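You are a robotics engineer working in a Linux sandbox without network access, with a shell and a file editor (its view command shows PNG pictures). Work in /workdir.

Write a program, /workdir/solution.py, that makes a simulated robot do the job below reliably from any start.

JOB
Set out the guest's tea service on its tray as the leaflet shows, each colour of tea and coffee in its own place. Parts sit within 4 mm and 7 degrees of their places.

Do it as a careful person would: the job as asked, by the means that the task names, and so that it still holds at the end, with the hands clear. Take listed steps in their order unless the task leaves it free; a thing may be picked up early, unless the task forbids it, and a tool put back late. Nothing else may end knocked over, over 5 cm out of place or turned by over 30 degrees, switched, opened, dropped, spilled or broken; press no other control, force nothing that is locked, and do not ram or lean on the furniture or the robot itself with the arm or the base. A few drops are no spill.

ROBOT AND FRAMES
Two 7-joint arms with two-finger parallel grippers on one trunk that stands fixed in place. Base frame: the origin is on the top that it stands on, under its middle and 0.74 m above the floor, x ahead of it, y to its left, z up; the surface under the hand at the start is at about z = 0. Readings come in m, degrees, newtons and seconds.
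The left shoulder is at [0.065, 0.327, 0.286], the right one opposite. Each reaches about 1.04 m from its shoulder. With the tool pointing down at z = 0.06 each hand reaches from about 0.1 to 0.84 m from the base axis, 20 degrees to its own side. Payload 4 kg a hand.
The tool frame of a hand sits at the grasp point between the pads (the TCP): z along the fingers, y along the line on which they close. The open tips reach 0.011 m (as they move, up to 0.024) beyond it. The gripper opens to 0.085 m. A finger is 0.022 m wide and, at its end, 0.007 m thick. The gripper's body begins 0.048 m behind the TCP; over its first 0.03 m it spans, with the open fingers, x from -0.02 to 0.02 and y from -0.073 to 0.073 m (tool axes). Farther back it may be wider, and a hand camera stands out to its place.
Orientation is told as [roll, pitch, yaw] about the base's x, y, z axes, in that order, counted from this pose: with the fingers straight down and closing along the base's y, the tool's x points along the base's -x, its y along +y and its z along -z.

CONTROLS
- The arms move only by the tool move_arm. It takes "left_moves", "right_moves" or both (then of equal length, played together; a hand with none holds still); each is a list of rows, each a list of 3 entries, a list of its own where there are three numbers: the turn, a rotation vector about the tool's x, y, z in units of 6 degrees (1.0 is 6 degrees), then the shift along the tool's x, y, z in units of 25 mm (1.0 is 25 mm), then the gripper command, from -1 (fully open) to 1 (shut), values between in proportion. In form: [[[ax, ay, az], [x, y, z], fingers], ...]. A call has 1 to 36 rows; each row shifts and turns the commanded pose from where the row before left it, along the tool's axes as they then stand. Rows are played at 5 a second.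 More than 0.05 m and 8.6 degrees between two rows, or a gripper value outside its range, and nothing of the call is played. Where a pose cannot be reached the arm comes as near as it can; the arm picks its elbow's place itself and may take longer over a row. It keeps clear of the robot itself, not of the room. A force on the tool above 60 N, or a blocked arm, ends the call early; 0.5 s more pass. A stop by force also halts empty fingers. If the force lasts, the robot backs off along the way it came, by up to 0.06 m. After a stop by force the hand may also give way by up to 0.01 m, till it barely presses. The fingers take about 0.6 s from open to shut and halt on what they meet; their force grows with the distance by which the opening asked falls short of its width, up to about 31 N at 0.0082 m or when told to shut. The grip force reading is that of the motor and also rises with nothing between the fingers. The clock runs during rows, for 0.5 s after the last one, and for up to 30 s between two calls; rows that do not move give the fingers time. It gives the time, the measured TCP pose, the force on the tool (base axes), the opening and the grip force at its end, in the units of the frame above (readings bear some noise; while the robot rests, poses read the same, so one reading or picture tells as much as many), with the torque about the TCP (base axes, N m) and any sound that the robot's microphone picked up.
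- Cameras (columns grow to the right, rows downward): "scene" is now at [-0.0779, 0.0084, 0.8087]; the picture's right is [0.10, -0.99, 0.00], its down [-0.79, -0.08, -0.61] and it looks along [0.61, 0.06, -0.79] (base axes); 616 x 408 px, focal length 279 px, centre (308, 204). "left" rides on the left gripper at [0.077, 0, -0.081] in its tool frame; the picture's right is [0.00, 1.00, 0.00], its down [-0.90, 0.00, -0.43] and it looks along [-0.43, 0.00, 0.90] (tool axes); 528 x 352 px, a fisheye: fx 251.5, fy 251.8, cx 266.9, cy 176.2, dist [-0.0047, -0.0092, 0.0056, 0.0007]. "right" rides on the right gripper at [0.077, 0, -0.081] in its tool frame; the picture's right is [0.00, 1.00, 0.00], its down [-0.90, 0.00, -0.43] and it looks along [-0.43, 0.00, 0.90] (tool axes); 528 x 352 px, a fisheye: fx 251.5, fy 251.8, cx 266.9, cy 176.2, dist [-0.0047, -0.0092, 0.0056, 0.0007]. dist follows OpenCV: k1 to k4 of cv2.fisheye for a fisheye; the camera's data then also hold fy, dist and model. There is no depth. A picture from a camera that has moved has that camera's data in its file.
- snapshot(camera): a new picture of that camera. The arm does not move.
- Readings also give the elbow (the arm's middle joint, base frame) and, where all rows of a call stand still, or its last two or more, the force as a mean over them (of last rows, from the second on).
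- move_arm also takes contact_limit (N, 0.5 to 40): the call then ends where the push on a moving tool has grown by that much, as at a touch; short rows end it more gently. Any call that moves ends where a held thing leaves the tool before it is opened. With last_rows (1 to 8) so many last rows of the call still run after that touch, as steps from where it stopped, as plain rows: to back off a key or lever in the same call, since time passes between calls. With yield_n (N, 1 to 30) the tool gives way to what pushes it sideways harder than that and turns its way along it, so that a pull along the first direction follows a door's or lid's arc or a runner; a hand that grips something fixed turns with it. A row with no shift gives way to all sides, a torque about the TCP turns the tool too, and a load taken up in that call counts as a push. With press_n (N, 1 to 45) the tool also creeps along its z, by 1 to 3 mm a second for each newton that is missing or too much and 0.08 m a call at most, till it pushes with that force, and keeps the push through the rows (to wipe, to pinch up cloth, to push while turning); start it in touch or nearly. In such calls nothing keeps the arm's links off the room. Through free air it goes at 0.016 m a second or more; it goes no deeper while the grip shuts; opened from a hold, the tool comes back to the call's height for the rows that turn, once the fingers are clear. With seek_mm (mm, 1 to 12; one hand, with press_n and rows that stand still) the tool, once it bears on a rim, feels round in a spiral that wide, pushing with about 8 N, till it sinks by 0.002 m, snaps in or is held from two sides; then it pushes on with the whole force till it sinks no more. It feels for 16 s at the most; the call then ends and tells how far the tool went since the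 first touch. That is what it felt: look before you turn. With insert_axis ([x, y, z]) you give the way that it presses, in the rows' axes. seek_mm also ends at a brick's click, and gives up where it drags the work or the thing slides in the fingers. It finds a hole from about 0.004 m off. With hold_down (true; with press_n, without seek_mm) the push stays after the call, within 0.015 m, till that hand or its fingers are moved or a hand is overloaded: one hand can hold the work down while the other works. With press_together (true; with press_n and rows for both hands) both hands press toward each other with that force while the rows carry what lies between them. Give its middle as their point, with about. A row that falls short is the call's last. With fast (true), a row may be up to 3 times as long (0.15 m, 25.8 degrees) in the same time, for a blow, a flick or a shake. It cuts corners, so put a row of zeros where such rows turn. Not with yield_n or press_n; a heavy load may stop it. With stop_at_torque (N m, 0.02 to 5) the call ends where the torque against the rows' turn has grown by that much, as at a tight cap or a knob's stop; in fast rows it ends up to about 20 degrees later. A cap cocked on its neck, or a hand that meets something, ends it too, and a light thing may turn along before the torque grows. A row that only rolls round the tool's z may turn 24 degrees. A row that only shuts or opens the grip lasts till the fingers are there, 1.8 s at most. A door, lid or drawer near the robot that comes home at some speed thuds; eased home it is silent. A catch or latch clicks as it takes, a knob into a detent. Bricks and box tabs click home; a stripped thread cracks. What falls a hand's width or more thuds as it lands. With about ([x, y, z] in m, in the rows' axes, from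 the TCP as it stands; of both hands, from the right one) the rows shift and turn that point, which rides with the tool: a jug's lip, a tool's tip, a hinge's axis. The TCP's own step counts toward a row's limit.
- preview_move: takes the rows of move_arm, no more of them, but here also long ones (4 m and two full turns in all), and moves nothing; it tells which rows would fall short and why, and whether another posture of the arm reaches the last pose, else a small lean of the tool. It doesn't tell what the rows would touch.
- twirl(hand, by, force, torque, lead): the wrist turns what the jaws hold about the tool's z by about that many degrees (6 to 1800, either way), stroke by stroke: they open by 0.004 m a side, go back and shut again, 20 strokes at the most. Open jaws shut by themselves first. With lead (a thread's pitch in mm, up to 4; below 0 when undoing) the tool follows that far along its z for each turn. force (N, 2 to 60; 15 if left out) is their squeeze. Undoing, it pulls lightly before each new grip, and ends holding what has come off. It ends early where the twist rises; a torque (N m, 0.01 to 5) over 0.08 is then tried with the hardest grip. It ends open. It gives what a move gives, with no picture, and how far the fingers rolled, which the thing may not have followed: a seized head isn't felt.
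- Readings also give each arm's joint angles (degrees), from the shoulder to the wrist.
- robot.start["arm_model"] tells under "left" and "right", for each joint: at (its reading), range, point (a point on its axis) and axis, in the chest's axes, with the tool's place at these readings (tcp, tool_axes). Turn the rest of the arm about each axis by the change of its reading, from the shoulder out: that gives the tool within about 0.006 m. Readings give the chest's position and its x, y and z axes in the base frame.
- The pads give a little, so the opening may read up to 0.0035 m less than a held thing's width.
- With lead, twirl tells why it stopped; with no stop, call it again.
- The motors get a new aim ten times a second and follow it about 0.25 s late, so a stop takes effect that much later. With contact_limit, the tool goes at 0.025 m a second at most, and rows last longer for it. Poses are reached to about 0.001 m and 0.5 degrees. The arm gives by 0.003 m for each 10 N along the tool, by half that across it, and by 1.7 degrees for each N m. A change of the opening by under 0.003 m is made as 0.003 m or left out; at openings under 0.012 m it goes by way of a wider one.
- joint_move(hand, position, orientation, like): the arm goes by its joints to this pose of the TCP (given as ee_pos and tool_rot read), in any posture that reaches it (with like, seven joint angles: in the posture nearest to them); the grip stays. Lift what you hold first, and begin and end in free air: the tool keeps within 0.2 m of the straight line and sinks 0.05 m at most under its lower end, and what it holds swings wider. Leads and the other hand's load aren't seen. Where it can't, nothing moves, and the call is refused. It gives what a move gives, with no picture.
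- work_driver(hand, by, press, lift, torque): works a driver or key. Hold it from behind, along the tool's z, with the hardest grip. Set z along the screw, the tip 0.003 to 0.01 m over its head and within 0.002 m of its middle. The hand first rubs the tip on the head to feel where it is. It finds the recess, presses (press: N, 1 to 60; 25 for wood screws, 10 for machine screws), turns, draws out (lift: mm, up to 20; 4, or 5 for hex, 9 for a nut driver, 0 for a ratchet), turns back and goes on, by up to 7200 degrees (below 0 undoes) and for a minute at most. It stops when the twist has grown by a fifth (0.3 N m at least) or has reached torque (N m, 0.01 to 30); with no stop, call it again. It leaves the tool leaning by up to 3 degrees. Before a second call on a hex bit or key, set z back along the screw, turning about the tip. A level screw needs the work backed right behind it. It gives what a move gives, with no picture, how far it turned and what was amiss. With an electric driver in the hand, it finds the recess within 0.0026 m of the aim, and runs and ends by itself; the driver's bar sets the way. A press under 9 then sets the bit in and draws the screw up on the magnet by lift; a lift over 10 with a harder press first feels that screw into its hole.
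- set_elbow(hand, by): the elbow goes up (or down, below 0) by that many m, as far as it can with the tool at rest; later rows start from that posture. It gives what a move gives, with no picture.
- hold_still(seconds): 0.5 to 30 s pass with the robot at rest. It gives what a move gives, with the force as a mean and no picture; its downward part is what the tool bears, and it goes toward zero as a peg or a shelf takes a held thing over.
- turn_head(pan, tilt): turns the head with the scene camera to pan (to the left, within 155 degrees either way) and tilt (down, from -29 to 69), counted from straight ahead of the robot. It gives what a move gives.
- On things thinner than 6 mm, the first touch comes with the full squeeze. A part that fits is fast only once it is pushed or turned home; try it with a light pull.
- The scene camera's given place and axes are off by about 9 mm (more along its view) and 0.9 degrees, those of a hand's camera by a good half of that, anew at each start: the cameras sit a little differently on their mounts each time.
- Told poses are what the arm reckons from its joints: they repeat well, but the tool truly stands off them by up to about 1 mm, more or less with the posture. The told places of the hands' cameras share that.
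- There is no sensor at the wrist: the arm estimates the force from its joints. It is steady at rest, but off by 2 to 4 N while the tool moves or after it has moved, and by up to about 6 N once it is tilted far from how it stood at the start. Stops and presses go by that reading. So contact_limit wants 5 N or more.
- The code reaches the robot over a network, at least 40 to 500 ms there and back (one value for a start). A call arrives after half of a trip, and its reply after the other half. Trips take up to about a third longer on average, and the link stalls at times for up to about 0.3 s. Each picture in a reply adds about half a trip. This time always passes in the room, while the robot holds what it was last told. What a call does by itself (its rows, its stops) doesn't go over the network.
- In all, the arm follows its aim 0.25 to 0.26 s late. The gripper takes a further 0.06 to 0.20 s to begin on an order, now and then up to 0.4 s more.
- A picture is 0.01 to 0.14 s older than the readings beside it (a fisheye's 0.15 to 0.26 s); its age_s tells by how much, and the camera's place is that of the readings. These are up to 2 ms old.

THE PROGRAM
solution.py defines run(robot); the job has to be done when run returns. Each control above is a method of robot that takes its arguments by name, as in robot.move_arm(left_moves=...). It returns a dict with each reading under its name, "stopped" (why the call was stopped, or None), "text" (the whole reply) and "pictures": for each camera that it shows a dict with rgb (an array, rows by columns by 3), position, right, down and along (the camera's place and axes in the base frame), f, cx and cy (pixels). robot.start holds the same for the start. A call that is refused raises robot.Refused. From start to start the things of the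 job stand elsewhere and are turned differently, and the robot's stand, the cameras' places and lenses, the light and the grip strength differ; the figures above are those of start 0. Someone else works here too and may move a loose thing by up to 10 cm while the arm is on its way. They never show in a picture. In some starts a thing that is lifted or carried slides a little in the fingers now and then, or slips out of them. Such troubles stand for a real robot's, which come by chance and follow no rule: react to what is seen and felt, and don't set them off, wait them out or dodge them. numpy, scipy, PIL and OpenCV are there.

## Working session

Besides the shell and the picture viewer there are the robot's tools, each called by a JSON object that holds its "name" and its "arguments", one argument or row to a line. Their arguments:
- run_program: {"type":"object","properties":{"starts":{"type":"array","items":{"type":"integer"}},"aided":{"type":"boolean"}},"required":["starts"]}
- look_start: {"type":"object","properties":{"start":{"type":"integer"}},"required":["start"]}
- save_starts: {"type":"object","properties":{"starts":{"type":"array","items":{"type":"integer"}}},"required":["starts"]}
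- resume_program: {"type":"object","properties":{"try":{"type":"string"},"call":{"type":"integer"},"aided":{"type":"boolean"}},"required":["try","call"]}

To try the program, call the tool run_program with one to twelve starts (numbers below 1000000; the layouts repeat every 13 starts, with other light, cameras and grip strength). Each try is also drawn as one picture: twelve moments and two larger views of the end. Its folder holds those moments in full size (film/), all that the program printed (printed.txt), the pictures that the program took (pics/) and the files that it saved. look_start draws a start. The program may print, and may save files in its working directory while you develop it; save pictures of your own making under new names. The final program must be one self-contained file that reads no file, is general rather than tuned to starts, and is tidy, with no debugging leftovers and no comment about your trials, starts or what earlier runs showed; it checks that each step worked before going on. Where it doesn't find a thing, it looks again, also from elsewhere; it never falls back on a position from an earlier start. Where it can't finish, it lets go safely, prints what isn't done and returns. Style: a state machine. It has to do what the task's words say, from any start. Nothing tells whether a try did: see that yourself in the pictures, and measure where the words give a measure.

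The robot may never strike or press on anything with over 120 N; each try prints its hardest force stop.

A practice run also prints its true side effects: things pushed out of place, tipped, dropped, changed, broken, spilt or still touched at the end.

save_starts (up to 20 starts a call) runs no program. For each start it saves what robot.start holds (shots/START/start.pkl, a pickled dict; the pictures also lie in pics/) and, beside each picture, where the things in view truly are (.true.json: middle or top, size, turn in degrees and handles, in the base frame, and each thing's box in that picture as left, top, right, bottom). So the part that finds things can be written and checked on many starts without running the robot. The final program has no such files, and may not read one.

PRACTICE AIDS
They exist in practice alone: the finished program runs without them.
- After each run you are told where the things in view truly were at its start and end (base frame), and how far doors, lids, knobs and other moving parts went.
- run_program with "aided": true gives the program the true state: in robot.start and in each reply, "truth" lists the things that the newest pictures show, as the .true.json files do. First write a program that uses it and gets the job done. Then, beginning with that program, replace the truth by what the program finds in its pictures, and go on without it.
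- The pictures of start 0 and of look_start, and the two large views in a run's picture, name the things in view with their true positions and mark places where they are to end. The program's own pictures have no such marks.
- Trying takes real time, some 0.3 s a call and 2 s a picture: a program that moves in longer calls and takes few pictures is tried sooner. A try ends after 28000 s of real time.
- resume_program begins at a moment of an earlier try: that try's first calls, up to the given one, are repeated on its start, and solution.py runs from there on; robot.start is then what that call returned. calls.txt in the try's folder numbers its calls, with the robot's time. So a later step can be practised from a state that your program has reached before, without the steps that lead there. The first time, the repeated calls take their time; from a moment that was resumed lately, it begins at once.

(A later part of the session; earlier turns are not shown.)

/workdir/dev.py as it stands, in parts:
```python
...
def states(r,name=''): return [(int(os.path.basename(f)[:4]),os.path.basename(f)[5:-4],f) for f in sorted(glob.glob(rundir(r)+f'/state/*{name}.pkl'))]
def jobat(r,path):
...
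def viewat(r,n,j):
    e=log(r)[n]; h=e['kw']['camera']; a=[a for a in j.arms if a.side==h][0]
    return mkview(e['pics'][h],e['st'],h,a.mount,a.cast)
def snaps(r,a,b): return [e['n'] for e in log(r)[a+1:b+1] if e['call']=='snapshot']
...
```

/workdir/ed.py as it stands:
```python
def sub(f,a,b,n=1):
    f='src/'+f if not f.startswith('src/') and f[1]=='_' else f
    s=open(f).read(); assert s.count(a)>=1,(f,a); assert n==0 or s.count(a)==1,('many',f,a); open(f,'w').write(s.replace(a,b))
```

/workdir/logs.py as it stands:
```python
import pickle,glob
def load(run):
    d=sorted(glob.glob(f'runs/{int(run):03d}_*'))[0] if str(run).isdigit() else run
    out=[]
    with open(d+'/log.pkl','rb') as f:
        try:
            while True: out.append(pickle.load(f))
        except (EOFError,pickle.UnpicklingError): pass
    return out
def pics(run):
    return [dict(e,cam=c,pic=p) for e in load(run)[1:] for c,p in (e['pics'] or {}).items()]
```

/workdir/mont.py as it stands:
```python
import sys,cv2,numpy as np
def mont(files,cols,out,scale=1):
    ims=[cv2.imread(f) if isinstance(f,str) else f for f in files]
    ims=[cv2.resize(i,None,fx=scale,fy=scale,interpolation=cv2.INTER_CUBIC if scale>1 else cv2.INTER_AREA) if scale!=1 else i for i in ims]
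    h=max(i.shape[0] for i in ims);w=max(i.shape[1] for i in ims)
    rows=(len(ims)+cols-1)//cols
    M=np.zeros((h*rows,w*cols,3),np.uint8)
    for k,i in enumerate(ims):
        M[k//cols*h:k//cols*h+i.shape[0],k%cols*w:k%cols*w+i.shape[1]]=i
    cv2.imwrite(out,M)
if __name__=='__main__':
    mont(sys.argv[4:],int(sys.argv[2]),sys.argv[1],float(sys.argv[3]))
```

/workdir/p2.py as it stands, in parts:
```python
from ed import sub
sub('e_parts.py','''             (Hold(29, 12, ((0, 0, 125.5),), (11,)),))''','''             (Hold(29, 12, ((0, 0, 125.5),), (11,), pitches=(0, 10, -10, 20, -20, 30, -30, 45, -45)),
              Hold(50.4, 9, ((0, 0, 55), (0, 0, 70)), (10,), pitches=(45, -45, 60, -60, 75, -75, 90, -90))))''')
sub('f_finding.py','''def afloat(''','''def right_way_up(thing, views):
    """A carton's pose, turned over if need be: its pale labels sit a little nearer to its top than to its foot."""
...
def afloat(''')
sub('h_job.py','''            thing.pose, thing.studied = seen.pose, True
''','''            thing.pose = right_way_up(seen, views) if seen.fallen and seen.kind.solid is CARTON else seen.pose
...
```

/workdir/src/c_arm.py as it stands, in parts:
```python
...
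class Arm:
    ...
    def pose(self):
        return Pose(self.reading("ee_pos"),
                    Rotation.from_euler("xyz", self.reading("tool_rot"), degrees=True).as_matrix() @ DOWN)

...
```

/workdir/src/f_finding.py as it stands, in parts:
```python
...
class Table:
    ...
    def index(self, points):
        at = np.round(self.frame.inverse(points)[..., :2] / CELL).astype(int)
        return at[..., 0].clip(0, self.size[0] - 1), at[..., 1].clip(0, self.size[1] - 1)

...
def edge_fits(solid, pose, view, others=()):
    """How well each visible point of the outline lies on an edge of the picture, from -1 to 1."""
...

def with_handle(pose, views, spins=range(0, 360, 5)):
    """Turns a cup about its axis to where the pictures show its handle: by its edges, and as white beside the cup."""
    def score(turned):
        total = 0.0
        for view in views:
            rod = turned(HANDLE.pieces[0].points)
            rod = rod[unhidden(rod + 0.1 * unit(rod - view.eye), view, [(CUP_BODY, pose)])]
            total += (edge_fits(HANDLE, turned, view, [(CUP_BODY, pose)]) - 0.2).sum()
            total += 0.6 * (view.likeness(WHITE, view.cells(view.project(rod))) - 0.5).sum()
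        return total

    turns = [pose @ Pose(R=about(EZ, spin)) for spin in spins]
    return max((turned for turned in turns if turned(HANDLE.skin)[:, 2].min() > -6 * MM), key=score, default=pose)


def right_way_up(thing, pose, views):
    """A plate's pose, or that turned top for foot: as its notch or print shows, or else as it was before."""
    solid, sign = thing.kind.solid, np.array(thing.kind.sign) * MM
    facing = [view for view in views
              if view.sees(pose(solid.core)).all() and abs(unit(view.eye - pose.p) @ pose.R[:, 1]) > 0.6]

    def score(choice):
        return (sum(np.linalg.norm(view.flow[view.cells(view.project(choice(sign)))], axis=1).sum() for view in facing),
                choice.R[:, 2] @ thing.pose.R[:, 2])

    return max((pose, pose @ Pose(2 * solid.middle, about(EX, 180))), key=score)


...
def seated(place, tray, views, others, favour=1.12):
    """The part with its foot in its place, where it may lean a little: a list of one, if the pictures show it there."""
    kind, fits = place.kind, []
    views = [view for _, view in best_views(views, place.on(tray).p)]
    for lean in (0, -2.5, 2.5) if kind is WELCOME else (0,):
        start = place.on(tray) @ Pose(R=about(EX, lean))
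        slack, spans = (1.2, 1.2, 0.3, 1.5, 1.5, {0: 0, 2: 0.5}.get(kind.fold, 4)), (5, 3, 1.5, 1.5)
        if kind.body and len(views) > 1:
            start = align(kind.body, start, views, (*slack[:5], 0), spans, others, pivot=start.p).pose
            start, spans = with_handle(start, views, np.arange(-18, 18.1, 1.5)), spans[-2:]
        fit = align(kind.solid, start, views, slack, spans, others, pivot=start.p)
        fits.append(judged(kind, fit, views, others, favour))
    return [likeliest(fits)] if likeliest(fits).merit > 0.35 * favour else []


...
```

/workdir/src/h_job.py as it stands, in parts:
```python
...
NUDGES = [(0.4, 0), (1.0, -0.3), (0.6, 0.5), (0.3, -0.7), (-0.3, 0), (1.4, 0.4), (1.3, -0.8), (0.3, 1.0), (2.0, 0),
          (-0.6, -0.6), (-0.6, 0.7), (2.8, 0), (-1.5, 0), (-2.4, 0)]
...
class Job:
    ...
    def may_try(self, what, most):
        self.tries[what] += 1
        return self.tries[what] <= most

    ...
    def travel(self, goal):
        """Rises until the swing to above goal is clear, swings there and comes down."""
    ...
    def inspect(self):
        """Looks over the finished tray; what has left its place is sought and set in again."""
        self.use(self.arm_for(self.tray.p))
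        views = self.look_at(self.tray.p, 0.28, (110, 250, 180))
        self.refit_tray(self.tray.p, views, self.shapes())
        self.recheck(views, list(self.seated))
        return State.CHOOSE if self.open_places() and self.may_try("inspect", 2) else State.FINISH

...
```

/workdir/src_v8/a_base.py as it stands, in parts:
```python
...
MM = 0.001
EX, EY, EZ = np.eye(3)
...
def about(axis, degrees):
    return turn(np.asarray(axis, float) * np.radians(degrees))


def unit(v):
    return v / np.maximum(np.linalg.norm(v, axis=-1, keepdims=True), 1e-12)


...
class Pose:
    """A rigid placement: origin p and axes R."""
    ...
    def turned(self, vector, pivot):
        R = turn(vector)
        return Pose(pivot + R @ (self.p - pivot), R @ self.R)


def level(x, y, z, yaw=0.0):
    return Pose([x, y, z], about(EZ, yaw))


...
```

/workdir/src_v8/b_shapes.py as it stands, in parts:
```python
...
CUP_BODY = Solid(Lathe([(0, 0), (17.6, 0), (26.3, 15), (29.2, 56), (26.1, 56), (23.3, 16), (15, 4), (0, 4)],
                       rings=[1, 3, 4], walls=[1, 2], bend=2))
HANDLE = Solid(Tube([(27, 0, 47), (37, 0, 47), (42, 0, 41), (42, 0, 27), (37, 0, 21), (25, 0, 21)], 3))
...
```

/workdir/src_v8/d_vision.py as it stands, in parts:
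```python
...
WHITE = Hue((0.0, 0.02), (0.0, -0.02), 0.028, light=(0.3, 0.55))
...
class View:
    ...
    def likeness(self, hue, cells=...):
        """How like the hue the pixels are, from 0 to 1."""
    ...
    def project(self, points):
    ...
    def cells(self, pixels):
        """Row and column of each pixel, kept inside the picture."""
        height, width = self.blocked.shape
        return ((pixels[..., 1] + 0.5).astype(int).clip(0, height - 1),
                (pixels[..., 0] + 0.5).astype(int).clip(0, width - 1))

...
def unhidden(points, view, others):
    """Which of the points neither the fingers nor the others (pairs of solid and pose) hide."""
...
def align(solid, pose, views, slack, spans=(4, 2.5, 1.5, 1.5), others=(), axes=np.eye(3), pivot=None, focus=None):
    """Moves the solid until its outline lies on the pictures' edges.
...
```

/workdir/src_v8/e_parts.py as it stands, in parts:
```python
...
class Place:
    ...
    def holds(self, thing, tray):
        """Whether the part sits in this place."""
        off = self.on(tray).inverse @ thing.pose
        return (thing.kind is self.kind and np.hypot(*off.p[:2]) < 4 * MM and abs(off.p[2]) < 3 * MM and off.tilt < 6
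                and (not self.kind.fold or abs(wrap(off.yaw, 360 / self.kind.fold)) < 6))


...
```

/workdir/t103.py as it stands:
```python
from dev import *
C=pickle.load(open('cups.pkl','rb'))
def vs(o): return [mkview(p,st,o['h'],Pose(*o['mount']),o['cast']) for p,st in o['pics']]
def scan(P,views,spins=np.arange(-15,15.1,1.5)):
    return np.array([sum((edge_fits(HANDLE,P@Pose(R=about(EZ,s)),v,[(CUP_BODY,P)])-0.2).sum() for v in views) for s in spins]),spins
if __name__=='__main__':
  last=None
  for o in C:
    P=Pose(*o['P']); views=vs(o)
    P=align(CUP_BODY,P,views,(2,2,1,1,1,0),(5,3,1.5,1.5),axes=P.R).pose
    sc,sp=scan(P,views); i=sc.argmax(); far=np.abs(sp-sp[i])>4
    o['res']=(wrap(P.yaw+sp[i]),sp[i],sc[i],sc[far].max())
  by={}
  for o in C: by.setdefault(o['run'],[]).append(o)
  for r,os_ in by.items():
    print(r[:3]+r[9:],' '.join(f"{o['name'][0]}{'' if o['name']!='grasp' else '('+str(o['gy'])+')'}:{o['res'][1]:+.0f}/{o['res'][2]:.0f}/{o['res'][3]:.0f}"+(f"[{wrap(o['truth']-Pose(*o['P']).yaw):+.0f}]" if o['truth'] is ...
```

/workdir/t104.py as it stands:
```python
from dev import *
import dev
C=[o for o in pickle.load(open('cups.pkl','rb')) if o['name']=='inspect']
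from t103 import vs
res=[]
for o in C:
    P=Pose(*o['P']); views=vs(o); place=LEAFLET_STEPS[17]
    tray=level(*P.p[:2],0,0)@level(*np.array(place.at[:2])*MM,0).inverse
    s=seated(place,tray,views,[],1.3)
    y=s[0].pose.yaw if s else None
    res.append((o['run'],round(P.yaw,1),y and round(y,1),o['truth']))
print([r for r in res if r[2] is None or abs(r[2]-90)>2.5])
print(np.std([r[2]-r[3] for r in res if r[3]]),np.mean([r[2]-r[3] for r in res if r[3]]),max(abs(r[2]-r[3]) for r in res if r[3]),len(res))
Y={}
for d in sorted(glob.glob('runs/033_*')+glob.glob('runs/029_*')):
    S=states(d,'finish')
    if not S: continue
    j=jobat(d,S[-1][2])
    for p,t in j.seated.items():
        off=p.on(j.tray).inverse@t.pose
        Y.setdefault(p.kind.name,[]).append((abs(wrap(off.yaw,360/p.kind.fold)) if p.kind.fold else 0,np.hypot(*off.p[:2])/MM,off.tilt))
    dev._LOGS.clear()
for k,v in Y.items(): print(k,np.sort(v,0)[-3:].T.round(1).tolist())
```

```bash
cd /workdir && cat > t105.py <<'E'
from dev import *
C=[o for o in pickle.load(open('cups.pkl','rb')) if o['name']=='inspect']
from t103 import vs
SP=np.arange(-18,18.1,1.5)
def terms(P,views):
    out=[]
    for s in SP:
        T=P@Pose(R=about(EZ,s)); row=[]
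        for view in views:
            rod=T(HANDLE.pieces[0].points); rod=rod[unhidden(rod+0.1*unit(rod-view.eye),view,[(CUP_BODY,P)])]
            e=edge_fits(HANDLE,T,view,[(CUP_BODY,P)])
            rod2=T(HANDLE.pieces[0].points); rod2=rod2[unhidden(rod2,view,[(CUP_BODY,P)])]
            row.append([e.sum(),len(e),(view.likeness(WHITE,view.cells(view.project(rod)))-.5).sum(),(view.tones[...,0][view.cells(view.project(rod2))]/view.usual_light).mean() if len(rod2) else 0])
        out.append(row)
    return np.array(out)
D=[]
for o in C:
    P=Pose(*o['P']); views=vs(o); P=level(*P.p,90)
    P=align(CUP_BODY,P,views,(1.2,1.2,.3,1.5,1.5,0),(5,3,1.5,1.5),pivot=P.p).pose
    D.append((o['run'],o['truth'] or (85 if o['run']=='033_start88' and P.p[1]>.42 else 90),terms(P,views),P.yaw))
pickle.dump(D,open('cupterms.pkl','wb'))
E
python3 t105.py; cat > p_.py <<'E'
import pickle,numpy as np
D=pickle.load(open('cupterms.pkl','rb')); SP=np.arange(-18,18.1,1.5)
for w,b in((0,0),(.6,0),(.3,0),(0,3),(0,6),(0,12),(.6,6),(.6,12),(0,25)):
    E=[];M=[]
    for r,t,T,y in D:
        s=(T[...,0]-.2*T[...,1]+w*T[...,2]+b*T[...,3]).sum(1); E.append(y+SP[s.argmax()]-t)
        near=np.abs(y+SP-t)<=3.1; M.append(s[near].max()-s[np.abs(y+SP-t)>5].max())
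    E=np.array(E); print(w,b,'bad',[(D[i][0][:3]+D[i][0][9:],round(E[i])) for i in np.flatnonzero(abs(E)>4.4)],np.median(E).round(1),np.sort(M)[:8].round(1))
E
python3 p_.py
```

```text
0 0 bad [('02458', -9)] -0.5 [-0.7  1.3  2.2  2.6  4.1  4.2  4.2  4.3]
0.6 0 bad [('03389', -11), ('02975', -7), ('02458', -9)] -1.5 [-2.1 -0.2 -0.1  0.4  0.5  1.7  2.5  2.6]
0.3 0 bad [('02458', -9)] -1.0 [-1.4  0.6  1.2  1.3  2.3  2.8  3.3  3.4]
0 3 bad [('02458', -9)] -1.0 [-0.4  1.4  2.8  3.   4.2  4.4  4.5  4.6]
0 6 bad [('02458', -9)] -1.5 [-0.1  1.5  3.   3.6  3.8  4.4  4.8  5. ]
0 12 bad [] -1.5 [0.6 1.8 3.  4.  4.4 5.4 5.8 5.9]
0.6 6 bad [('02458', -9)] -1.5 [-1.4  0.1  0.4  1.5  2.   2.4  2.6  2.8]
0.6 12 bad [('02458', -9)] -1.5 [-0.8  0.4  2.   2.1  2.4  2.7  3.6  3.6]
0 25 bad [('03389', -5)] -1.5 [2.1 2.3 2.3 4.5 5.9 6.1 6.8 6.9]
```

```bash
cd /workdir && python3 - <<'E'
from ed import sub
s=open('src/f_finding.py').read()
a=s.index('def with_handle'); b=s.index('def right_way_up')
s=s[:a]+'''def spun(pose, angles):
    return [pose @ Pose(R=about(EZ, angle)) for angle in angles]


def handle_edges(pose, views):
    """How well the pictures show the edges of a cup's handle at this pose."""
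    return sum((edge_fits(HANDLE, pose, view, [(CUP_BODY, pose)]) - 0.2).sum() for view in views)


def with_handle(pose, views):
    """Turns a cup about its axis to where the pictures show its handle: by its edges, and as white beside the cup."""
    def score(turned):
        total, rod = handle_edges(turned, views), turned(HANDLE.pieces[0].points)
        for view in views:
            beside = rod[unhidden(rod + 0.1 * unit(rod - view.eye), view, [(CUP_BODY, pose)])]
            total += 0.6 * (view.likeness(WHITE, view.cells(view.project(beside))) - 0.5).sum()
        return total

    return max((turned for turned in spun(pose, range(0, 360, 5)) if turned(HANDLE.skin)[:, 2].min() > -6 * MM),
               key=score, default=pose)


'''+s[b:]
open('src/f_finding.py','w').write(s)
sub('f_finding.py','''            start, spans = with_handle(start, views, np.arange(-18, 18.1, 1.5)), spans[-2:]
''','''            start = max(spun(start, np.arange(-18, 18.1, 1.5)), key=lambda turned: handle_edges(turned, views))
            spans = spans[-2:]
''')
sub('e_parts.py','360 / self.kind.fold)) < 6))','360 / self.kind.fold)) < 5))')
E
python3 t104.py | head -2; cat > p_.py <<'E'
from dev import *
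r='033_start88'
f=[f for n,s,f in states(r) if n==563 and s=='inspect'][0]
j=jobat(r,f); views=[viewat(r,n,j) for n in snaps(r,563,570)]
j.use=lambda a:None; j.look_at=lambda *a:views
print(j.inspect(),[(t.kind.name,t.pose.p,t.pose.yaw,t.merit) for t in j.loose])
E
python3 p_.py;  echo "033_start88 0563_inspect" > resume.txt && ./dev.sh e4.py
```

```text
[('033_start88', 91.3, 82.8, None), ('033_start89', 86.7, 86.9, None), ('029_start76', 90.8, 86.3, None), ('028_start61', 88.4, 85.8, 87.0), ('025_start63', 90.6, 86.2, 88.0), ('024_start58', 89.1, 81.1, None), ('024_start59', 90.0, 87.2, None), ('024_start63', 91.6, 87.3, None)]
0.7088363560031578 -1.1571428571428564 2.0999999999999943 83
State.CHOOSE [('cup', array([0.5974, 0.468 , 0.0167]), 82.75289481185533, np.float64(0.7701549639202944))]
built
```

{"name": "resume_program", "arguments": {
  "try": "033_start88",
  "call": 563
}}

```text
start 88: the program ran to its end; ended at 1818 s after 61 calls; force stops 0; side effects: none; picture: runs/035_start88/film.png
truly, at the start (base frame, m): tea tray middle [0.53, 0.465, 0.017], turned 90.0 degrees; saucer middle [0.448, 0.115, 0.019], turned 90.0 degrees; coffee cup middle [0.725, 0.016, 0.022], turned -148.0 degrees; small water bottle middle [0.307, 0.194, 0.066], turned 48.0 degrees; saucer middle [0.574, 0.115, 0.019], turned 90.0 degrees; coffee cup middle [0.699, 0.225, 0.037], turned -143.0 degrees; small water bottle middle [0.51, 0.237, 0.075], turned 90.0 degrees; welcome card middle [0.59, 0.232, 0.052], turned 90.0 degrees; lower divider middle [0.42, 0.723, 0.025], turned 90.0 degrees; upper divider middle [0.48, 0.723, 0.029], turned 90.0 degrees; breakfast tea carton middle [0.533, 0.749, 0.034], turned 95.0 degrees; mint tea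 carton middle [0.467, 0.866, 0.034], turned -53.0 degrees; camomile tea carton middle [0.548, 0.691, 0.034], turned 90.0 degrees; berry tea carton middle [0.548, 0.835, 0.034], turned 90.0 degrees; coffee capsule middle [0.677, 0.702, 0.023], turned 160.0 degrees; coffee capsule middle [0.613, 0.763, 0.023], turned 90.0 degrees
truly, at the end (base frame, m): tea tray middle [0.53, 0.465, 0.017], turned 90.0 degrees; saucer middle [0.596, 0.358, 0.017], turned 120.0 degrees; coffee cup middle [0.596, 0.367, 0.044], turned 90.0 degrees; small water bottle middle [0.455, 0.338, 0.073], turned 78.0 degrees; saucer middle [0.597, 0.467, 0.017], turned 120.0 degrees; coffee cup middle [0.596, 0.475, 0.044], turned 91.0 degrees; small water bottle middle [0.456, 0.404, 0.073], turned 105.0 degrees; welcome card middle [0.45, 0.475, 0.05], turned 90.0 degrees; lower divider middle [0.459, 0.573, 0.024], turned 90.0 degrees; upper divider middle [0.459, 0.573, 0.028], turned 0.0 degrees; breakfast tea carton middle [0.434, 0.55, 0.033], turned 90.0 degrees; mint tea carton middle [0.436, 0.598, 0.033], turned -90.0 degrees; camomile tea carton middle [0.484, 0.549, 0.033], turned 90.0 degrees; berry tea carton middle [0.484, 0.597, 0.033], turned 90.0 degrees; coffee capsule middle [0.63, 0.551, 0.021], turned 145.0 degrees; coffee capsule middle [0.631, 0.605, 0.021], turned 76.0 degrees
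real s 292 cpu 100 calls 61 clock 1818.1
```

```bash
cd /workdir && cat runs/035_start88/trace.txt | cut -c1-150; cat runs/035_start88/printed.txt
```

```text
0-7 t1556 cpu14 inspect -> CHOOSE 
7-7 t1556 cpu3 choose -> STUDY 
7-17 t1603 cpu21 study -> CHOOSE 
17-17 t1603 cpu0 choose -> CHOOSE 
17-17 t1603 cpu0 choose -> INSPECT 
17-23 t1655 cpu16 inspect -> CHOOSE 
23-23 t1655 cpu0 choose -> STUDY 
23-33 t1701 cpu27 study -> CHOOSE 
33-33 t1701 cpu0 choose -> APPROACH cup left cost 0.1 at [0.597 0.476 0.044] tilt 1 lean 1,0 
33-40 t1744 cpu1 approach -> GRASP 
40-43 t1750 cpu0 grasp -> CARRY 
43-45 t1754 cpu0 carry -> AIM 
45-46 t1754 cpu1 aim -> SEAT 
46-48 t1762 cpu0 seat -> RELEASE 
48-52 t1770 cpu0 release -> VERIFY 
52-53 t1770 cpu2 verify -> CHOOSE 
53-53 t1770 cpu0 choose -> CHOOSE 
53-53 t1770 cpu0 choose -> INSPECT 
53-60 t1802 cpu11 inspect -> FINISH 
60-61 t1818 cpu0 finish -> DONE 
real s 292 cpu 100 calls 61 clock 1818.1
```

```bash
cd /workdir && python3 - <<'E'
from ed import sub
sub('h_job.py','self.may_try("inspect", 2)','self.may_try("inspect", 3)')
E
./dev.sh && rm -rf src_v8 && cp -r src src_v8 && df -h . | tail -1
```

```text
built
/dev/vda        252G   16G   67G  19% /
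```

{"name": "run_program", "arguments": {
  "starts": [90,91,92,93,95,96,97,98,99,100,101,102]
}}

```text
start 90: the program ran to its end; ended at 1128 s after 519 calls; force stops 0; side effects: none; picture: runs/036_start90/film.png
truly, at the start (base frame, m): tea tray middle [0.53, 0.365, 0.017], turned 90.0 degrees; saucer middle [0.448, 0.015, 0.019], turned 90.0 degrees; coffee cup middle [0.698, 0.019, 0.037], turned 86.0 degrees; small water bottle middle [0.404, 0.146, 0.075], turned 29.0 degrees; saucer middle [0.574, 0.015, 0.019], turned 90.0 degrees; coffee cup middle [0.728, 0.338, 0.028], turned 113.0 degrees; small water bottle middle [0.485, 0.139, 0.075], turned 25.0 degrees; welcome card middle [0.59, 0.132, 0.052], turned 90.0 degrees; lower divider middle [0.42, 0.623, 0.025], turned 90.0 degrees; upper divider middle [0.48, 0.623, 0.029], turned 90.0 degrees; breakfast tea carton middle [0.548, 0.663, 0.034], turned 90.0 degrees; mint tea carton middle [0.485, 0.724, 0.034], turned 135.0 degrees; camomile tea carton middle [0.549, 0.57, 0.034], turned -93.0 degrees; berry tea carton middle [0.548, 0.735, 0.034], turned 90.0 degrees; coffee capsule middle [0.721, 0.658, 0.02], turned 83.0 degrees; coffee capsule middle [0.625, 0.685, 0.023], turned -159.0 degrees
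truly, at the end (base frame, m): tea tray middle [0.53, 0.365, 0.017], turned 90.0 degrees; saucer middle [0.596, 0.257, 0.017], turned 120.0 degrees; coffee cup middle [0.597, 0.265, 0.044], turned 90.0 degrees; small water bottle middle [0.455, 0.238, 0.073], turned 45.0 degrees; saucer middle [0.596, 0.368, 0.017], turned 120.0 degrees; coffee cup middle [0.597, 0.376, 0.044], turned 90.0 degrees; small water bottle middle [0.456, 0.302, 0.073], turned 40.0 degrees; welcome card middle [0.449, 0.375, 0.05], turned 90.0 degrees; lower divider middle [0.459, 0.473, 0.024], turned 90.0 degrees; upper divider middle [0.459, 0.474, 0.028], turned 0.0 degrees; breakfast tea carton middle [0.435, 0.45, 0.033], turned 90.0 degrees; mint tea carton middle [0.435, 0.498, 0.033], turned 90.0 degrees; camomile tea carton middle [0.484, 0.448, 0.033], turned -90.0 degrees; berry tea carton middle [0.484, 0.497, 0.033], turned 90.0 degrees; coffee capsule middle [0.631, 0.505, 0.021], turned 83.0 degrees; coffee capsule middle [0.63, 0.45, 0.021], turned -174.0 degrees
real s 1709 cpu 202 calls 519 clock 1128.2

start 91: the program ran to its end; ended at 959 s after 451 calls; force stops 0; side effects: none; picture: runs/036_start91/film.png
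truly, at the start (base frame, m): tea tray middle [0.53, 0.065, 0.017], turned 90.0 degrees; saucer middle [0.449, -0.299, 0.019], turned 93.0 degrees; coffee cup middle [0.694, -0.305, 0.037], turned -148.0 degrees; small water bottle middle [0.419, -0.179, 0.075], turned 93.0 degrees; saucer middle [0.575, -0.292, 0.019], turned 93.0 degrees; coffee cup middle [0.671, -0.189, 0.037], turned 93.0 degrees; small water bottle middle [0.518, -0.172, 0.075], turned 151.0 degrees; welcome card middle [0.584, -0.174, 0.052], turned 93.0 degrees; lower divider middle [0.42, 0.323, 0.025], turned 90.0 degrees; upper divider middle [0.48, 0.323, 0.029], turned 90.0 degrees; breakfast tea carton middle [0.548, 0.363, 0.034], turned 90.0 degrees; mint tea carton middle [0.464, 0.461, 0.034], turned -153.0 degrees; camomile tea carton middle [0.548, 0.291, 0.034], turned 90.0 degrees; berry tea carton middle [0.548, 0.435, 0.034], turned 90.0 degrees; coffee capsule middle [0.699, 0.491, 0.014], turned -117.0 degrees; coffee capsule middle [0.613, 0.363, 0.023], turned 90.0 degrees
truly, at the end (base frame, m): tea tray middle [0.53, 0.065, 0.017], turned 90.0 degrees; saucer middle [0.596, -0.044, 0.017], turned 108.0 degrees; coffee cup middle [0.598, -0.035, 0.044], turned 88.0 degrees; small water bottle middle [0.455, 0.003, 0.073], turned 108.0 degrees; saucer middle [0.596, 0.067, 0.017], turned 124.0 degrees; coffee cup middle [0.597, 0.075, 0.044], turned 90.0 degrees; small water bottle middle [0.455, -0.063, 0.073], turned 151.0 degrees; welcome card middle [0.45, 0.075, 0.05], turned 90.0 degrees; lower divider middle [0.459, 0.173, 0.024], turned 90.0 degrees; upper divider middle [0.459, 0.173, 0.028], turned 0.0 degrees; breakfast tea carton middle [0.434, 0.149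, 0.033], turned 90.0 degrees; mint tea carton middle [0.435, 0.196, 0.033], turned -180.0 degrees; camomile tea carton middle [0.484, 0.149, 0.033], turned 90.0 degrees; berry tea carton middle [0.484, 0.197, 0.033], turned 90.0 degrees; coffee capsule middle [0.631, 0.204, 0.021], turned -147.0 degrees; coffee capsule middle [0.631, 0.151, 0.021], turned 75.0 degrees
real s 1513 cpu 186 calls 451 clock 959.2

start 92: the program ran to its end; ended at 1326 s after 604 calls; force stops 0; side effects: none; picture: runs/036_start92/film.png
truly, at the start (base frame, m): tea tray middle [0.53, 0.365, 0.017], turned 90.0 degrees; saucer middle [0.448, 0.015, 0.019], turned 90.0 degrees; coffee cup middle [0.679, -0.079, 0.026], turned -30.0 degrees; small water bottle middle [0.245, 0.102, 0.066], turned -69.0 degrees; saucer middle [0.574, 0.015, 0.019], turned 90.0 degrees; coffee cup middle [0.723, 0.21, 0.028], turned 77.0 degrees; small water bottle middle [0.51, 0.137, 0.075], turned 90.0 degrees; welcome card middle [0.59, 0.132, 0.052], turned 90.0 degrees; lower divider middle [0.42, 0.623, 0.025], turned 90.0 degrees; upper divider middle [0.48, 0.623, 0.029], turned 90.0 degrees; breakfast tea carton middle [0.548, 0.663, 0.034], turned 90.0 degrees; mint tea carton middle [0.485, 0.711, 0.034], turned 117.0 degrees; camomile tea carton middle [0.551, 0.598, 0.034], turned 120.0 degrees; berry tea carton middle [0.467, 0.769, 0.034], turned -88.0 degrees; coffee capsule middle [0.711, 0.53, 0.014], turned -158.0 degrees; coffee capsule middle [0.613, 0.663, 0.023], turned 90.0 degrees
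truly, at the end (base frame, m): tea tray middle [0.53, 0.365, 0.017], turned 90.0 degrees; saucer middle [0.596, 0.258, 0.017], turned 120.0 degrees; coffee cup middle [0.597, 0.265, 0.044], turned 90.0 degrees; small water bottle middle [0.455, 0.237, 0.073], turned -24.0 degrees; saucer middle [0.596, 0.368, 0.017], turned 121.0 degrees; coffee cup middle [0.596, 0.376, 0.044], turned 90.0 degrees; small water bottle middle [0.455, 0.303, 0.073], turned 105.0 degrees; welcome card middle [0.448, 0.376, 0.05], turned 90.0 degrees; lower divider middle [0.459, 0.473, 0.024], turned 90.0 degrees; upper divider middle [0.459, 0.473, 0.028], turned 0.0 degrees; breakfast tea carton middle [0.435, 0.449, 0.033], turned 90.0 degrees; mint tea carton middle [0.435, 0.498, 0.033], turned 90.0 degrees; camomile tea carton middle [0.484, 0.449, 0.033], turned 90.0 degrees; berry tea carton middle [0.483, 0.498, 0.033], turned -89.0 degrees; coffee capsule middle [0.63, 0.451, 0.021], turned -158.0 degrees; coffee capsule middle [0.63, 0.505, 0.021], turned 75.0 degrees
carry: the left hand fell short: stopped in row 11 (left hand): the held thing left the tool; the commanded pose is now the measured one
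real s 1949 cpu 278 calls 604 clock 1326.3

start 93: the program ran to its end; ended at 1093 s after 501 calls; force stops 0; side effects: none; picture: runs/036_start93/film.png
truly, at the start (base frame, m): tea tray middle [0.53, 0.315, 0.017], turned 90.0 degrees; saucer middle [0.448, -0.035, 0.019], turned 90.0 degrees; coffee cup middle [0.676, -0.047, 0.037], turned 90.0 degrees; small water bottle middle [0.252, 0.015, 0.066], turned -56.0 degrees; saucer middle [0.574, -0.035, 0.019], turned 90.0 degrees; coffee cup middle [0.706, 0.16, 0.028], turned -83.0 degrees; small water bottle middle [0.496, 0.086, 0.075], turned -4.0 degrees; welcome card middle [0.59, 0.082, 0.052], turned 90.0 degrees; lower divider middle [0.42, 0.573, 0.025], turned 90.0 degrees; upper divider middle [0.48, 0.573, 0.029], turned 90.0 degrees; breakfast tea carton middle [0.519, 0.592, 0.034], turned 18.0 degrees; mint tea carton middle [0.477, 0.668, 0.034], turned -174.0 degrees; camomile tea carton middle [0.547, 0.523, 0.034], turned 100.0 degrees; berry tea carton middle [0.548, 0.685, 0.034], turned 90.0 degrees; coffee capsule middle [0.712, 0.736, 0.019], turned -109.0 degrees; coffee capsule middle [0.613, 0.613, 0.023], turned 90.0 degrees
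truly, at the end (base frame, m): tea tray middle [0.53, 0.315, 0.017], turned 90.0 degrees; saucer middle [0.596, 0.207, 0.017], turned 120.0 degrees; coffee cup middle [0.596, 0.215, 0.044], turned 90.0 degrees; small water bottle middle [0.456, 0.187, 0.073], turned -11.0 degrees; saucer middle [0.596, 0.318, 0.017], turned 120.0 degrees; coffee cup middle [0.597, 0.326, 0.044], turned 89.0 degrees; small water bottle middle [0.456, 0.253, 0.073], turned 11.0 degrees; welcome card middle [0.452, 0.326, 0.05], turned 90.0 degrees; lower divider middle [0.459, 0.423, 0.024], turned 90.0 degrees; upper divider middle [0.459, 0.423, 0.028], turned 180.0 degrees; breakfast tea carton middle [0.436, 0.399, 0.033], turned 0.0 degrees; mint tea carton middle [0.435, 0.448, 0.033], turned -180.0 degrees; camomile tea carton middle [0.484, 0.399, 0.033], turned 90.0 degrees; berry tea carton middle [0.483, 0.447, 0.033], turned 90.0 degrees; coffee capsule middle [0.631, 0.454, 0.021], turned -123.0 degrees; coffee capsule middle [0.63, 0.401, 0.021], turned 75.0 degrees
real s 1662 cpu 189 calls 501 clock 1092.6

start 95: the program ran to its end; ended at 1258 s after 513 calls; force stops 0; side effects: none; picture: runs/036_start95/film.png
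truly, at the start (base frame, m): tea tray middle [0.53, 0.315, 0.017], turned 90.0 degrees; saucer middle [0.448, -0.035, 0.019], turned 90.0 degrees; coffee cup middle [0.711, -0.049, 0.037], turned -40.0 degrees; small water bottle middle [0.245, 0.027, 0.066], turned 96.0 degrees; saucer middle [0.574, -0.035, 0.019], turned 90.0 degrees; coffee cup middle [0.676, 0.063, 0.037], turned 90.0 degrees; small water bottle middle [0.51, 0.087, 0.075], turned 90.0 degrees; welcome card middle [0.59, 0.082, 0.052], turned 90.0 degrees; lower divider middle [0.42, 0.573, 0.025], turned 90.0 degrees; upper divider middle [0.48, 0.573, 0.029], turned 90.0 degrees; breakfast tea carton middle [0.548, 0.613, 0.034], turned 90.0 degrees; mint tea carton middle [0.477, 0.667, 0.034], turned -66.0 degrees; camomile tea carton middle [0.548, 0.541, 0.034], turned 90.0 degrees; berry tea carton middle [0.548, 0.685, 0.034], turned 90.0 degrees; coffee capsule middle [0.632, 0.736, 0.019], turned -176.0 degrees; coffee capsule middle [0.613, 0.613, 0.023], turned 90.0 degrees
truly, at the end (base frame, m): tea tray middle [0.53, 0.315, 0.017], turned 90.0 degrees; saucer middle [0.596, 0.207, 0.017], turned 120.0 degrees; coffee cup middle [0.596, 0.217, 0.044], turned 90.0 degrees; small water bottle middle [0.455, 0.187, 0.073], turned 141.0 degrees; saucer middle [0.596, 0.318, 0.017], turned 121.0 degrees; coffee cup middle [0.597, 0.327, 0.044], turned 90.0 degrees; small water bottle middle [0.456, 0.253, 0.073], turned 105.0 degrees; welcome card middle [0.45, 0.326, 0.05], turned 90.0 degrees; upper divider middle [0.46, 0.423, 0.028], turned 0.0 degrees; breakfast tea carton middle [0.435, 0.399, 0.033], turned 90.0 degrees; mint tea carton middle [0.436, 0.448, 0.033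], turned -90.0 degrees; camomile tea carton middle [0.484, 0.399, 0.033], turned 90.0 degrees; berry tea carton middle [0.484, 0.446, 0.033], turned 90.0 degrees; coffee capsule middle [0.63, 0.454, 0.021], turned 152.0 degrees; coffee capsule middle [0.631, 0.402, 0.021], turned 75.0 degrees; coffee capsule middle [0.583, 0.454, 0.021], turned -84.0 degrees
real s 1765 cpu 195 calls 513 clock 1258.0

start 96: the program ran to its end; ended at 1135 s after 485 calls; force stops 0; side effects: none; picture: runs/036_start96/film.png
truly, at the start (base frame, m): tea tray middle [0.53, 0.315, 0.017], turned 90.0 degrees; saucer middle [0.448, -0.035, 0.019], turned 90.0 degrees; coffee cup middle [0.733, -0.041, 0.028], turned -81.0 degrees; small water bottle middle [0.425, 0.087, 0.075], turned 90.0 degrees; saucer middle [0.574, -0.035, 0.019], turned 90.0 degrees; coffee cup middle [0.676, 0.063, 0.037], turned 90.0 degrees; small water bottle middle [0.515, 0.098, 0.075], turned 137.0 degrees; welcome card middle [0.59, 0.082, 0.052], turned 90.0 degrees; lower divider middle [0.42, 0.573, 0.025], turned 90.0 degrees; upper divider middle [0.48, 0.573, 0.029], turned 90.0 degrees; breakfast tea carton middle [0.548, 0.613, 0.034], turned 90.0 degrees; mint tea carton middle [0.458, 0.708, 0.034], turned -141.0 degrees; camomile tea carton middle [0.548, 0.541, 0.034], turned 90.0 degrees; berry tea carton middle [0.524, 0.702, 0.034], turned 59.0 degrees; coffee capsule middle [0.711, 0.405, 0.014], turned 115.0 degrees; coffee capsule middle [0.613, 0.613, 0.023], turned 90.0 degrees
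truly, at the end (base frame, m): tea tray middle [0.53, 0.315, 0.017], turned 90.0 degrees; saucer middle [0.595, 0.208, 0.017], turned 120.0 degrees; coffee cup middle [0.597, 0.215, 0.044], turned 90.0 degrees; small water bottle middle [0.455, 0.187, 0.073], turned 105.0 degrees; saucer middle [0.596, 0.318, 0.017], turned 121.0 degrees; coffee cup middle [0.595, 0.327, 0.044], turned 90.0 degrees; small water bottle middle [0.456, 0.252, 0.073], turned 151.0 degrees; welcome card middle [0.45, 0.326, 0.05], turned 90.0 degrees; lower divider middle [0.459, 0.423, 0.024], turned 90.0 degrees; upper divider middle [0.46, 0.423, 0.028], turned 0.0 degrees; breakfast tea carton middle [0.435, 0.399, 0.033], turned 90.0 degrees; mint tea carton middle [0.436, 0.448, 0.033], turned -180.0 degrees; camomile tea carton middle [0.484, 0.399, 0.033], turned 90.0 degrees; berry tea carton middle [0.484, 0.448, 0.033], turned 0.0 degrees; coffee capsule middle [0.63, 0.401, 0.021], turned 119.0 degrees; coffee capsule middle [0.631, 0.454, 0.021], turned 75.0 degrees
carry: the left hand fell short: stopped in row 22 (left hand): the held thing left the tool; the commanded pose is now the measured one
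real s 1694 cpu 202 calls 485 clock 1134.9

start 97: the program ran to its end; ended at 1115 s after 527 calls; force stops 0; side effects: none; picture: runs/036_start97/film.png
truly, at the start (base frame, m): tea tray middle [0.53, 0.465, 0.017], turned 90.0 degrees; saucer middle [0.448, 0.115, 0.019], turned 90.0 degrees; coffee cup middle [0.728, 0.103, 0.028], turned 133.0 degrees; small water bottle middle [0.425, 0.237, 0.075], turned 90.0 degrees; saucer middle [0.574, 0.115, 0.019], turned 90.0 degrees; coffee cup middle [0.719, 0.355, 0.028], turned -72.0 degrees; small water bottle middle [0.541, 0.238, 0.075], turned -151.0 degrees; welcome card middle [0.59, 0.232, 0.052], turned 90.0 degrees; lower divider middle [0.42, 0.723, 0.025], turned 90.0 degrees; upper divider middle [0.48, 0.723, 0.029], turned 90.0 degrees; breakfast tea carton middle [0.539, 0.756, 0.034], turned -82.0 degrees; mint tea carton middle [0.456, 0.846, 0.034], turned -44.0 degrees; camomile tea carton middle [0.518, 0.688, 0.034], turned 99.0 degrees; berry tea carton middle [0.53, 0.855, 0.034], turned 7.0 degrees; coffee capsule middle [0.715, 0.547, 0.014], turned 56.0 degrees; coffee capsule middle [0.613, 0.763, 0.023], turned 90.0 degrees
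truly, at the end (base frame, m): tea tray middle [0.53, 0.465, 0.017], turned 90.0 degrees; saucer middle [0.596, 0.358, 0.017], turned 120.0 degrees; coffee cup middle [0.596, 0.368, 0.044], turned 90.0 degrees; small water bottle middle [0.456, 0.403, 0.073], turned 120.0 degrees; saucer middle [0.597, 0.467, 0.017], turned 120.0 degrees; coffee cup middle [0.596, 0.476, 0.044], turned 90.0 degrees; small water bottle middle [0.455, 0.338, 0.073], turned -136.0 degrees; welcome card middle [0.45, 0.475, 0.05], turned 90.0 degrees; lower divider middle [0.46, 0.573, 0.024], turned 90.0 degrees; upper divider middle [0.46, 0.573, 0.028], turned 0.0 degrees; breakfast tea carton middle [0.435, 0.55, 0.033], turned -90.0 degrees; mint tea carton middle [0.435, 0.598, 0.033], turned -90.0 degrees; camomile tea carton middle [0.484, 0.548, 0.033], turned 89.0 degrees; berry tea carton middle [0.483, 0.598, 0.033], turned 0.0 degrees; coffee capsule middle [0.631, 0.551, 0.021], turned 56.0 degrees; coffee capsule middle [0.631, 0.604, 0.021], turned 88.0 degrees
real s 1710 cpu 204 calls 527 clock 1115.3

start 98: the program ran to its end; ended at 1043 s after 483 calls; force stops 0; side effects: none; picture: runs/036_start98/film.png
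truly, at the start (base frame, m): tea tray middle [0.53, 0.465, 0.017], turned 90.0 degrees; saucer middle [0.448, 0.115, 0.019], turned 90.0 degrees; coffee cup middle [0.701, 0.058, 0.037], turned -69.0 degrees; small water bottle middle [0.234, 0.122, 0.066], turned -14.0 degrees; saucer middle [0.574, 0.115, 0.019], turned 90.0 degrees; coffee cup middle [0.665, 0.235, 0.037], turned -79.0 degrees; small water bottle middle [0.523, 0.243, 0.075], turned 0.0 degrees; welcome card middle [0.59, 0.232, 0.052], turned 90.0 degrees; lower divider middle [0.42, 0.732, 0.025], turned 90.0 degrees; upper divider middle [0.48, 0.731, 0.029], turned 90.0 degrees; breakfast tea carton middle [0.542, 0.785, 0.034], turned -176.0 degrees; mint tea carton middle [0.446, 0.867, 0.034], turned -125.0 degrees; camomile tea carton middle [0.548, 0.699, 0.034], turned 90.0 degrees; berry tea carton middle [0.518, 0.847, 0.034], turned -48.0 degrees; coffee capsule middle [0.715, 0.377, 0.014], turned 11.0 degrees; coffee capsule middle [0.613, 0.771, 0.023], turned 90.0 degrees
truly, at the end (base frame, m): tea tray middle [0.53, 0.465, 0.017], turned 90.0 degrees; saucer middle [0.596, 0.358, 0.017], turned 120.0 degrees; coffee cup middle [0.597, 0.367, 0.044], turned 90.0 degrees; small water bottle middle [0.455, 0.337, 0.073], turned 31.0 degrees; saucer middle [0.596, 0.467, 0.017], turned 120.0 degrees; coffee cup middle [0.596, 0.476, 0.044], turned 90.0 degrees; small water bottle middle [0.455, 0.404, 0.073], turned 14.0 degrees; welcome card middle [0.45, 0.475, 0.05], turned 90.0 degrees; lower divider middle [0.46, 0.573, 0.024], turned 90.0 degrees; upper divider middle [0.46, 0.573, 0.028], turned 0.0 degrees; breakfast tea carton middle [0.435, 0.549, 0.033], turned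 180.0 degrees; mint tea carton middle [0.435, 0.598, 0.033], turned -180.0 degrees; camomile tea carton middle [0.483, 0.549, 0.033], turned 90.0 degrees; berry tea carton middle [0.483, 0.598, 0.033], turned -90.0 degrees; coffee capsule middle [0.631, 0.551, 0.021], turned 26.0 degrees; coffee capsule middle [0.63, 0.604, 0.021], turned 75.0 degrees
real s 1630 cpu 201 calls 483 clock 1042.6

start 99: the program ran to its end; ended at 1248 s after 504 calls; force stops 0; side effects: none; picture: runs/036_start99/film.png
truly, at the start (base frame, m): tea tray middle [0.523, 0.452, 0.017], turned 90.0 degrees; saucer middle [0.453, 0.087, 0.019], turned 89.0 degrees; coffee cup middle [0.694, 0.069, 0.037], turned -113.0 degrees; small water bottle middle [0.409, 0.187, 0.075], turned 88.0 degrees; saucer middle [0.579, 0.086, 0.019], turned 89.0 degrees; coffee cup middle [0.705, 0.177, 0.037], turned 77.0 degrees; small water bottle middle [0.516, 0.208, 0.075], turned 89.0 degrees; welcome card middle [0.596, 0.202, 0.052], turned 89.0 degrees; lower divider middle [0.423, 0.708, 0.025], turned 90.0 degrees; upper divider middle [0.483, 0.708, 0.029], turned 90.0 degrees; breakfast tea carton middle [0.551, 0.748, 0.034], turned 90.0 degrees; mint tea carton middle [0.468, 0.82, 0.034], turned 90.0 degrees; camomile tea carton middle [0.527, 0.686, 0.034], turned 174.0 degrees; berry tea carton middle [0.558, 0.854, 0.034], turned -140.0 degrees; coffee capsule middle [0.726, 0.709, 0.019], turned -142.0 degrees; coffee capsule middle [0.616, 0.748, 0.023], turned 90.0 degrees
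truly, at the end (base frame, m): tea tray middle [0.524, 0.452, 0.017], turned 90.0 degrees; saucer middle [0.591, 0.345, 0.017], turned 120.0 degrees; coffee cup middle [0.591, 0.353, 0.044], turned 91.0 degrees; small water bottle middle [0.45, 0.324, 0.073], turned 103.0 degrees; saucer middle [0.589, 0.455, 0.017], turned 135.0 degrees; coffee cup middle [0.59, 0.463, 0.044], turned 90.0 degrees; small water bottle middle [0.45, 0.39, 0.073], turned 120.0 degrees; welcome card middle [0.444, 0.462, 0.05], turned 90.0 degrees; upper divider middle [0.452, 0.56, 0.028], turned 1.0 degrees; breakfast tea carton middle [0.428, 0.536, 0.033], turned 91.0 degrees; mint tea carton middle [0.427, 0.584, 0.033], turned 91.0 degrees; camomile tea carton middle [0.477, 0.535, 0.033], turned -179.0 degrees; berry tea carton middle [0.474, 0.583, 0.033], turned -179.0 degrees; coffee capsule middle [0.623, 0.593, 0.021], turned -127.0 degrees; coffee capsule middle [0.624, 0.539, 0.021], turned 76.0 degrees; coffee capsule middle [0.575, 0.592, 0.021], turned -146.0 degrees
real s 1772 cpu 189 calls 504 clock 1247.9

start 100: the program ran to its end; ended at 1252 s after 525 calls; force stops 0; side effects: none; picture: runs/036_start100/film.png
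truly, at the start (base frame, m): tea tray middle [0.53, 0.465, 0.017], turned 90.0 degrees; saucer middle [0.448, 0.115, 0.019], turned 90.0 degrees; coffee cup middle [0.721, 0.333, 0.028], turned 84.0 degrees; small water bottle middle [0.425, 0.237, 0.075], turned 90.0 degrees; saucer middle [0.574, 0.115, 0.019], turned 90.0 degrees; coffee cup middle [0.69, 0.083, 0.037], turned 77.0 degrees; small water bottle middle [0.492, 0.254, 0.075], turned 96.0 degrees; welcome card middle [0.59, 0.232, 0.052], turned 90.0 degrees; lower divider middle [0.42, 0.73, 0.025], turned 90.0 degrees; upper divider middle [0.48, 0.73, 0.029], turned 90.0 degrees; breakfast tea carton middle [0.548, 0.769, 0.034], turned 90.0 degrees; mint tea carton middle [0.466, 0.842, 0.034], turned 90.0 degrees; camomile tea carton middle [0.548, 0.697, 0.034], turned 90.0 degrees; berry tea carton middle [0.549, 0.841, 0.034], turned 90.0 degrees; coffee capsule middle [0.721, 0.788, 0.02], turned -140.0 degrees; coffee capsule middle [0.613, 0.769, 0.023], turned 90.0 degrees
truly, at the end (base frame, m): tea tray middle [0.53, 0.465, 0.017], turned 90.0 degrees; saucer middle [0.596, 0.358, 0.017], turned 119.0 degrees; coffee cup middle [0.596, 0.475, 0.044], turned 91.0 degrees; small water bottle middle [0.455, 0.337, 0.073], turned 105.0 degrees; saucer middle [0.596, 0.468, 0.017], turned 120.0 degrees; coffee cup middle [0.596, 0.366, 0.044], turned 90.0 degrees; small water bottle middle [0.456, 0.402, 0.073], turned 111.0 degrees; welcome card middle [0.45, 0.475, 0.05], turned 90.0 degrees; lower divider middle [0.459, 0.573, 0.024], turned 90.0 degrees; upper divider middle [0.46, 0.573, 0.028], turned 0.0 degrees; breakfast tea carton middle [0.435, 0.55, 0.033], turned 90.0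 degrees; mint tea carton middle [0.435, 0.597, 0.033], turned 90.0 degrees; camomile tea carton middle [0.484, 0.549, 0.033], turned 90.0 degrees; berry tea carton middle [0.483, 0.598, 0.033], turned 90.0 degrees; coffee capsule middle [0.631, 0.605, 0.021], turned -129.0 degrees; coffee capsule middle [0.631, 0.551, 0.021], turned 74.0 degrees
real s 1818 cpu 200 calls 525 clock 1252.1

start 101: the program ran to its end; ended at 1374 s after 552 calls; force stops 0; side effects: none; picture: runs/036_start101/film.png
truly, at the start (base frame, m): tea tray middle [0.53, 0.465, 0.017], turned 90.0 degrees; saucer middle [0.448, 0.115, 0.019], turned 90.0 degrees; coffee cup middle [0.725, 0.016, 0.022], turned -148.0 degrees; small water bottle middle [0.307, 0.194, 0.066], turned 48.0 degrees; saucer middle [0.574, 0.115, 0.019], turned 90.0 degrees; coffee cup middle [0.699, 0.225, 0.037], turned -143.0 degrees; small water bottle middle [0.51, 0.237, 0.075], turned 90.0 degrees; welcome card middle [0.59, 0.232, 0.052], turned 90.0 degrees; lower divider middle [0.42, 0.723, 0.025], turned 90.0 degrees; upper divider middle [0.48, 0.723, 0.029], turned 90.0 degrees; breakfast tea carton middle [0.533, 0.749, 0.034], turned 95.0 degrees; mint tea carton middle [0.467, 0.866, 0.034], turned -53.0 degrees; camomile tea carton middle [0.548, 0.691, 0.034], turned 90.0 degrees; berry tea carton middle [0.548, 0.835, 0.034], turned 90.0 degrees; coffee capsule middle [0.677, 0.702, 0.023], turned 160.0 degrees; coffee capsule middle [0.613, 0.763, 0.023], turned 90.0 degrees
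truly, at the end (base frame, m): tea tray middle [0.53, 0.465, 0.017], turned 90.0 degrees; saucer middle [0.596, 0.358, 0.017], turned 120.0 degrees; coffee cup middle [0.596, 0.366, 0.044], turned 90.0 degrees; small water bottle middle [0.455, 0.338, 0.073], turned 78.0 degrees; saucer middle [0.596, 0.468, 0.017], turned 120.0 degrees; coffee cup middle [0.596, 0.476, 0.044], turned 90.0 degrees; small water bottle middle [0.456, 0.403, 0.073], turned 105.0 degrees; welcome card middle [0.45, 0.475, 0.05], turned 90.0 degrees; lower divider middle [0.459, 0.573, 0.024], turned 90.0 degrees; upper divider middle [0.458, 0.573, 0.028], turned 0.0 degrees; breakfast tea carton middle [0.435, 0.55, 0.033], turned 90.0 degrees; mint tea carton middle [0.434, 0.598, 0.033], turned -90.0 degrees; camomile tea carton middle [0.484, 0.549, 0.033], turned 90.0 degrees; berry tea carton middle [0.483, 0.598, 0.033], turned 90.0 degrees; coffee capsule middle [0.631, 0.552, 0.021], turned 145.0 degrees; coffee capsule middle [0.63, 0.605, 0.021], turned 75.0 degrees
real s 1987 cpu 268 calls 552 clock 1373.4

start 102: the program ran to its end; ended at 998 s after 460 calls; force stops 0; side effects: none; picture: runs/036_start102/film.png
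truly, at the start (base frame, m): tea tray middle [0.53, -0.035, 0.017], turned 90.0 degrees; saucer middle [0.45, -0.402, 0.019], turned 93.0 degrees; coffee cup middle [0.726, -0.374, 0.028], turned -165.0 degrees; small water bottle middle [0.42, -0.282, 0.075], turned 93.0 degrees; saucer middle [0.576, -0.395, 0.019], turned 93.0 degrees; coffee cup middle [0.722, -0.09, 0.028], turned 89.0 degrees; small water bottle middle [0.644, -0.297, 0.075], turned 177.0 degrees; welcome card middle [0.585, -0.278, 0.052], turned 93.0 degrees; lower divider middle [0.42, 0.223, 0.025], turned 90.0 degrees; upper divider middle [0.48, 0.223, 0.029], turned 90.0 degrees; breakfast tea carton middle [0.564, 0.245, 0.034], turned -88.0 degrees; mint tea carton middle [0.465, 0.335, 0.034], turned 90.0 degrees; camomile tea carton middle [0.548, 0.191, 0.034], turned 90.0 degrees; berry tea carton middle [0.548, 0.335, 0.034], turned 90.0 degrees; coffee capsule middle [0.734, 0.302, 0.014], turned -19.0 degrees; coffee capsule middle [0.616, 0.241, 0.023], turned 177.0 degrees
truly, at the end (base frame, m): tea tray middle [0.53, -0.035, 0.017], turned 90.0 degrees; saucer middle [0.596, -0.141, 0.017], turned 122.0 degrees; coffee cup middle [0.597, -0.135, 0.044], turned 88.0 degrees; small water bottle middle [0.455, -0.098, 0.073], turned 109.0 degrees; saucer middle [0.596, -0.033, 0.017], turned 123.0 degrees; coffee cup middle [0.597, -0.023, 0.044], turned 90.0 degrees; small water bottle middle [0.455, -0.163, 0.073], turned -168.0 degrees; welcome card middle [0.45, -0.025, 0.05], turned 90.0 degrees; lower divider middle [0.459, 0.074, 0.024], turned 90.0 degrees; upper divider middle [0.459, 0.074, 0.028], turned 0.0 degrees; breakfast tea carton middle [0.436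, 0.049, 0.033], turned -90.0 degrees; mint tea carton middle [0.435, 0.098, 0.033], turned 90.0 degrees; camomile tea carton middle [0.483, 0.05, 0.033], turned 90.0 degrees; berry tea carton middle [0.484, 0.097, 0.033], turned 90.0 degrees; coffee capsule middle [0.631, 0.104, 0.021], turned -34.0 degrees; coffee capsule middle [0.631, 0.051, 0.021], turned 162.0 degrees
real s 1614 cpu 193 calls 460 clock 998.2
```

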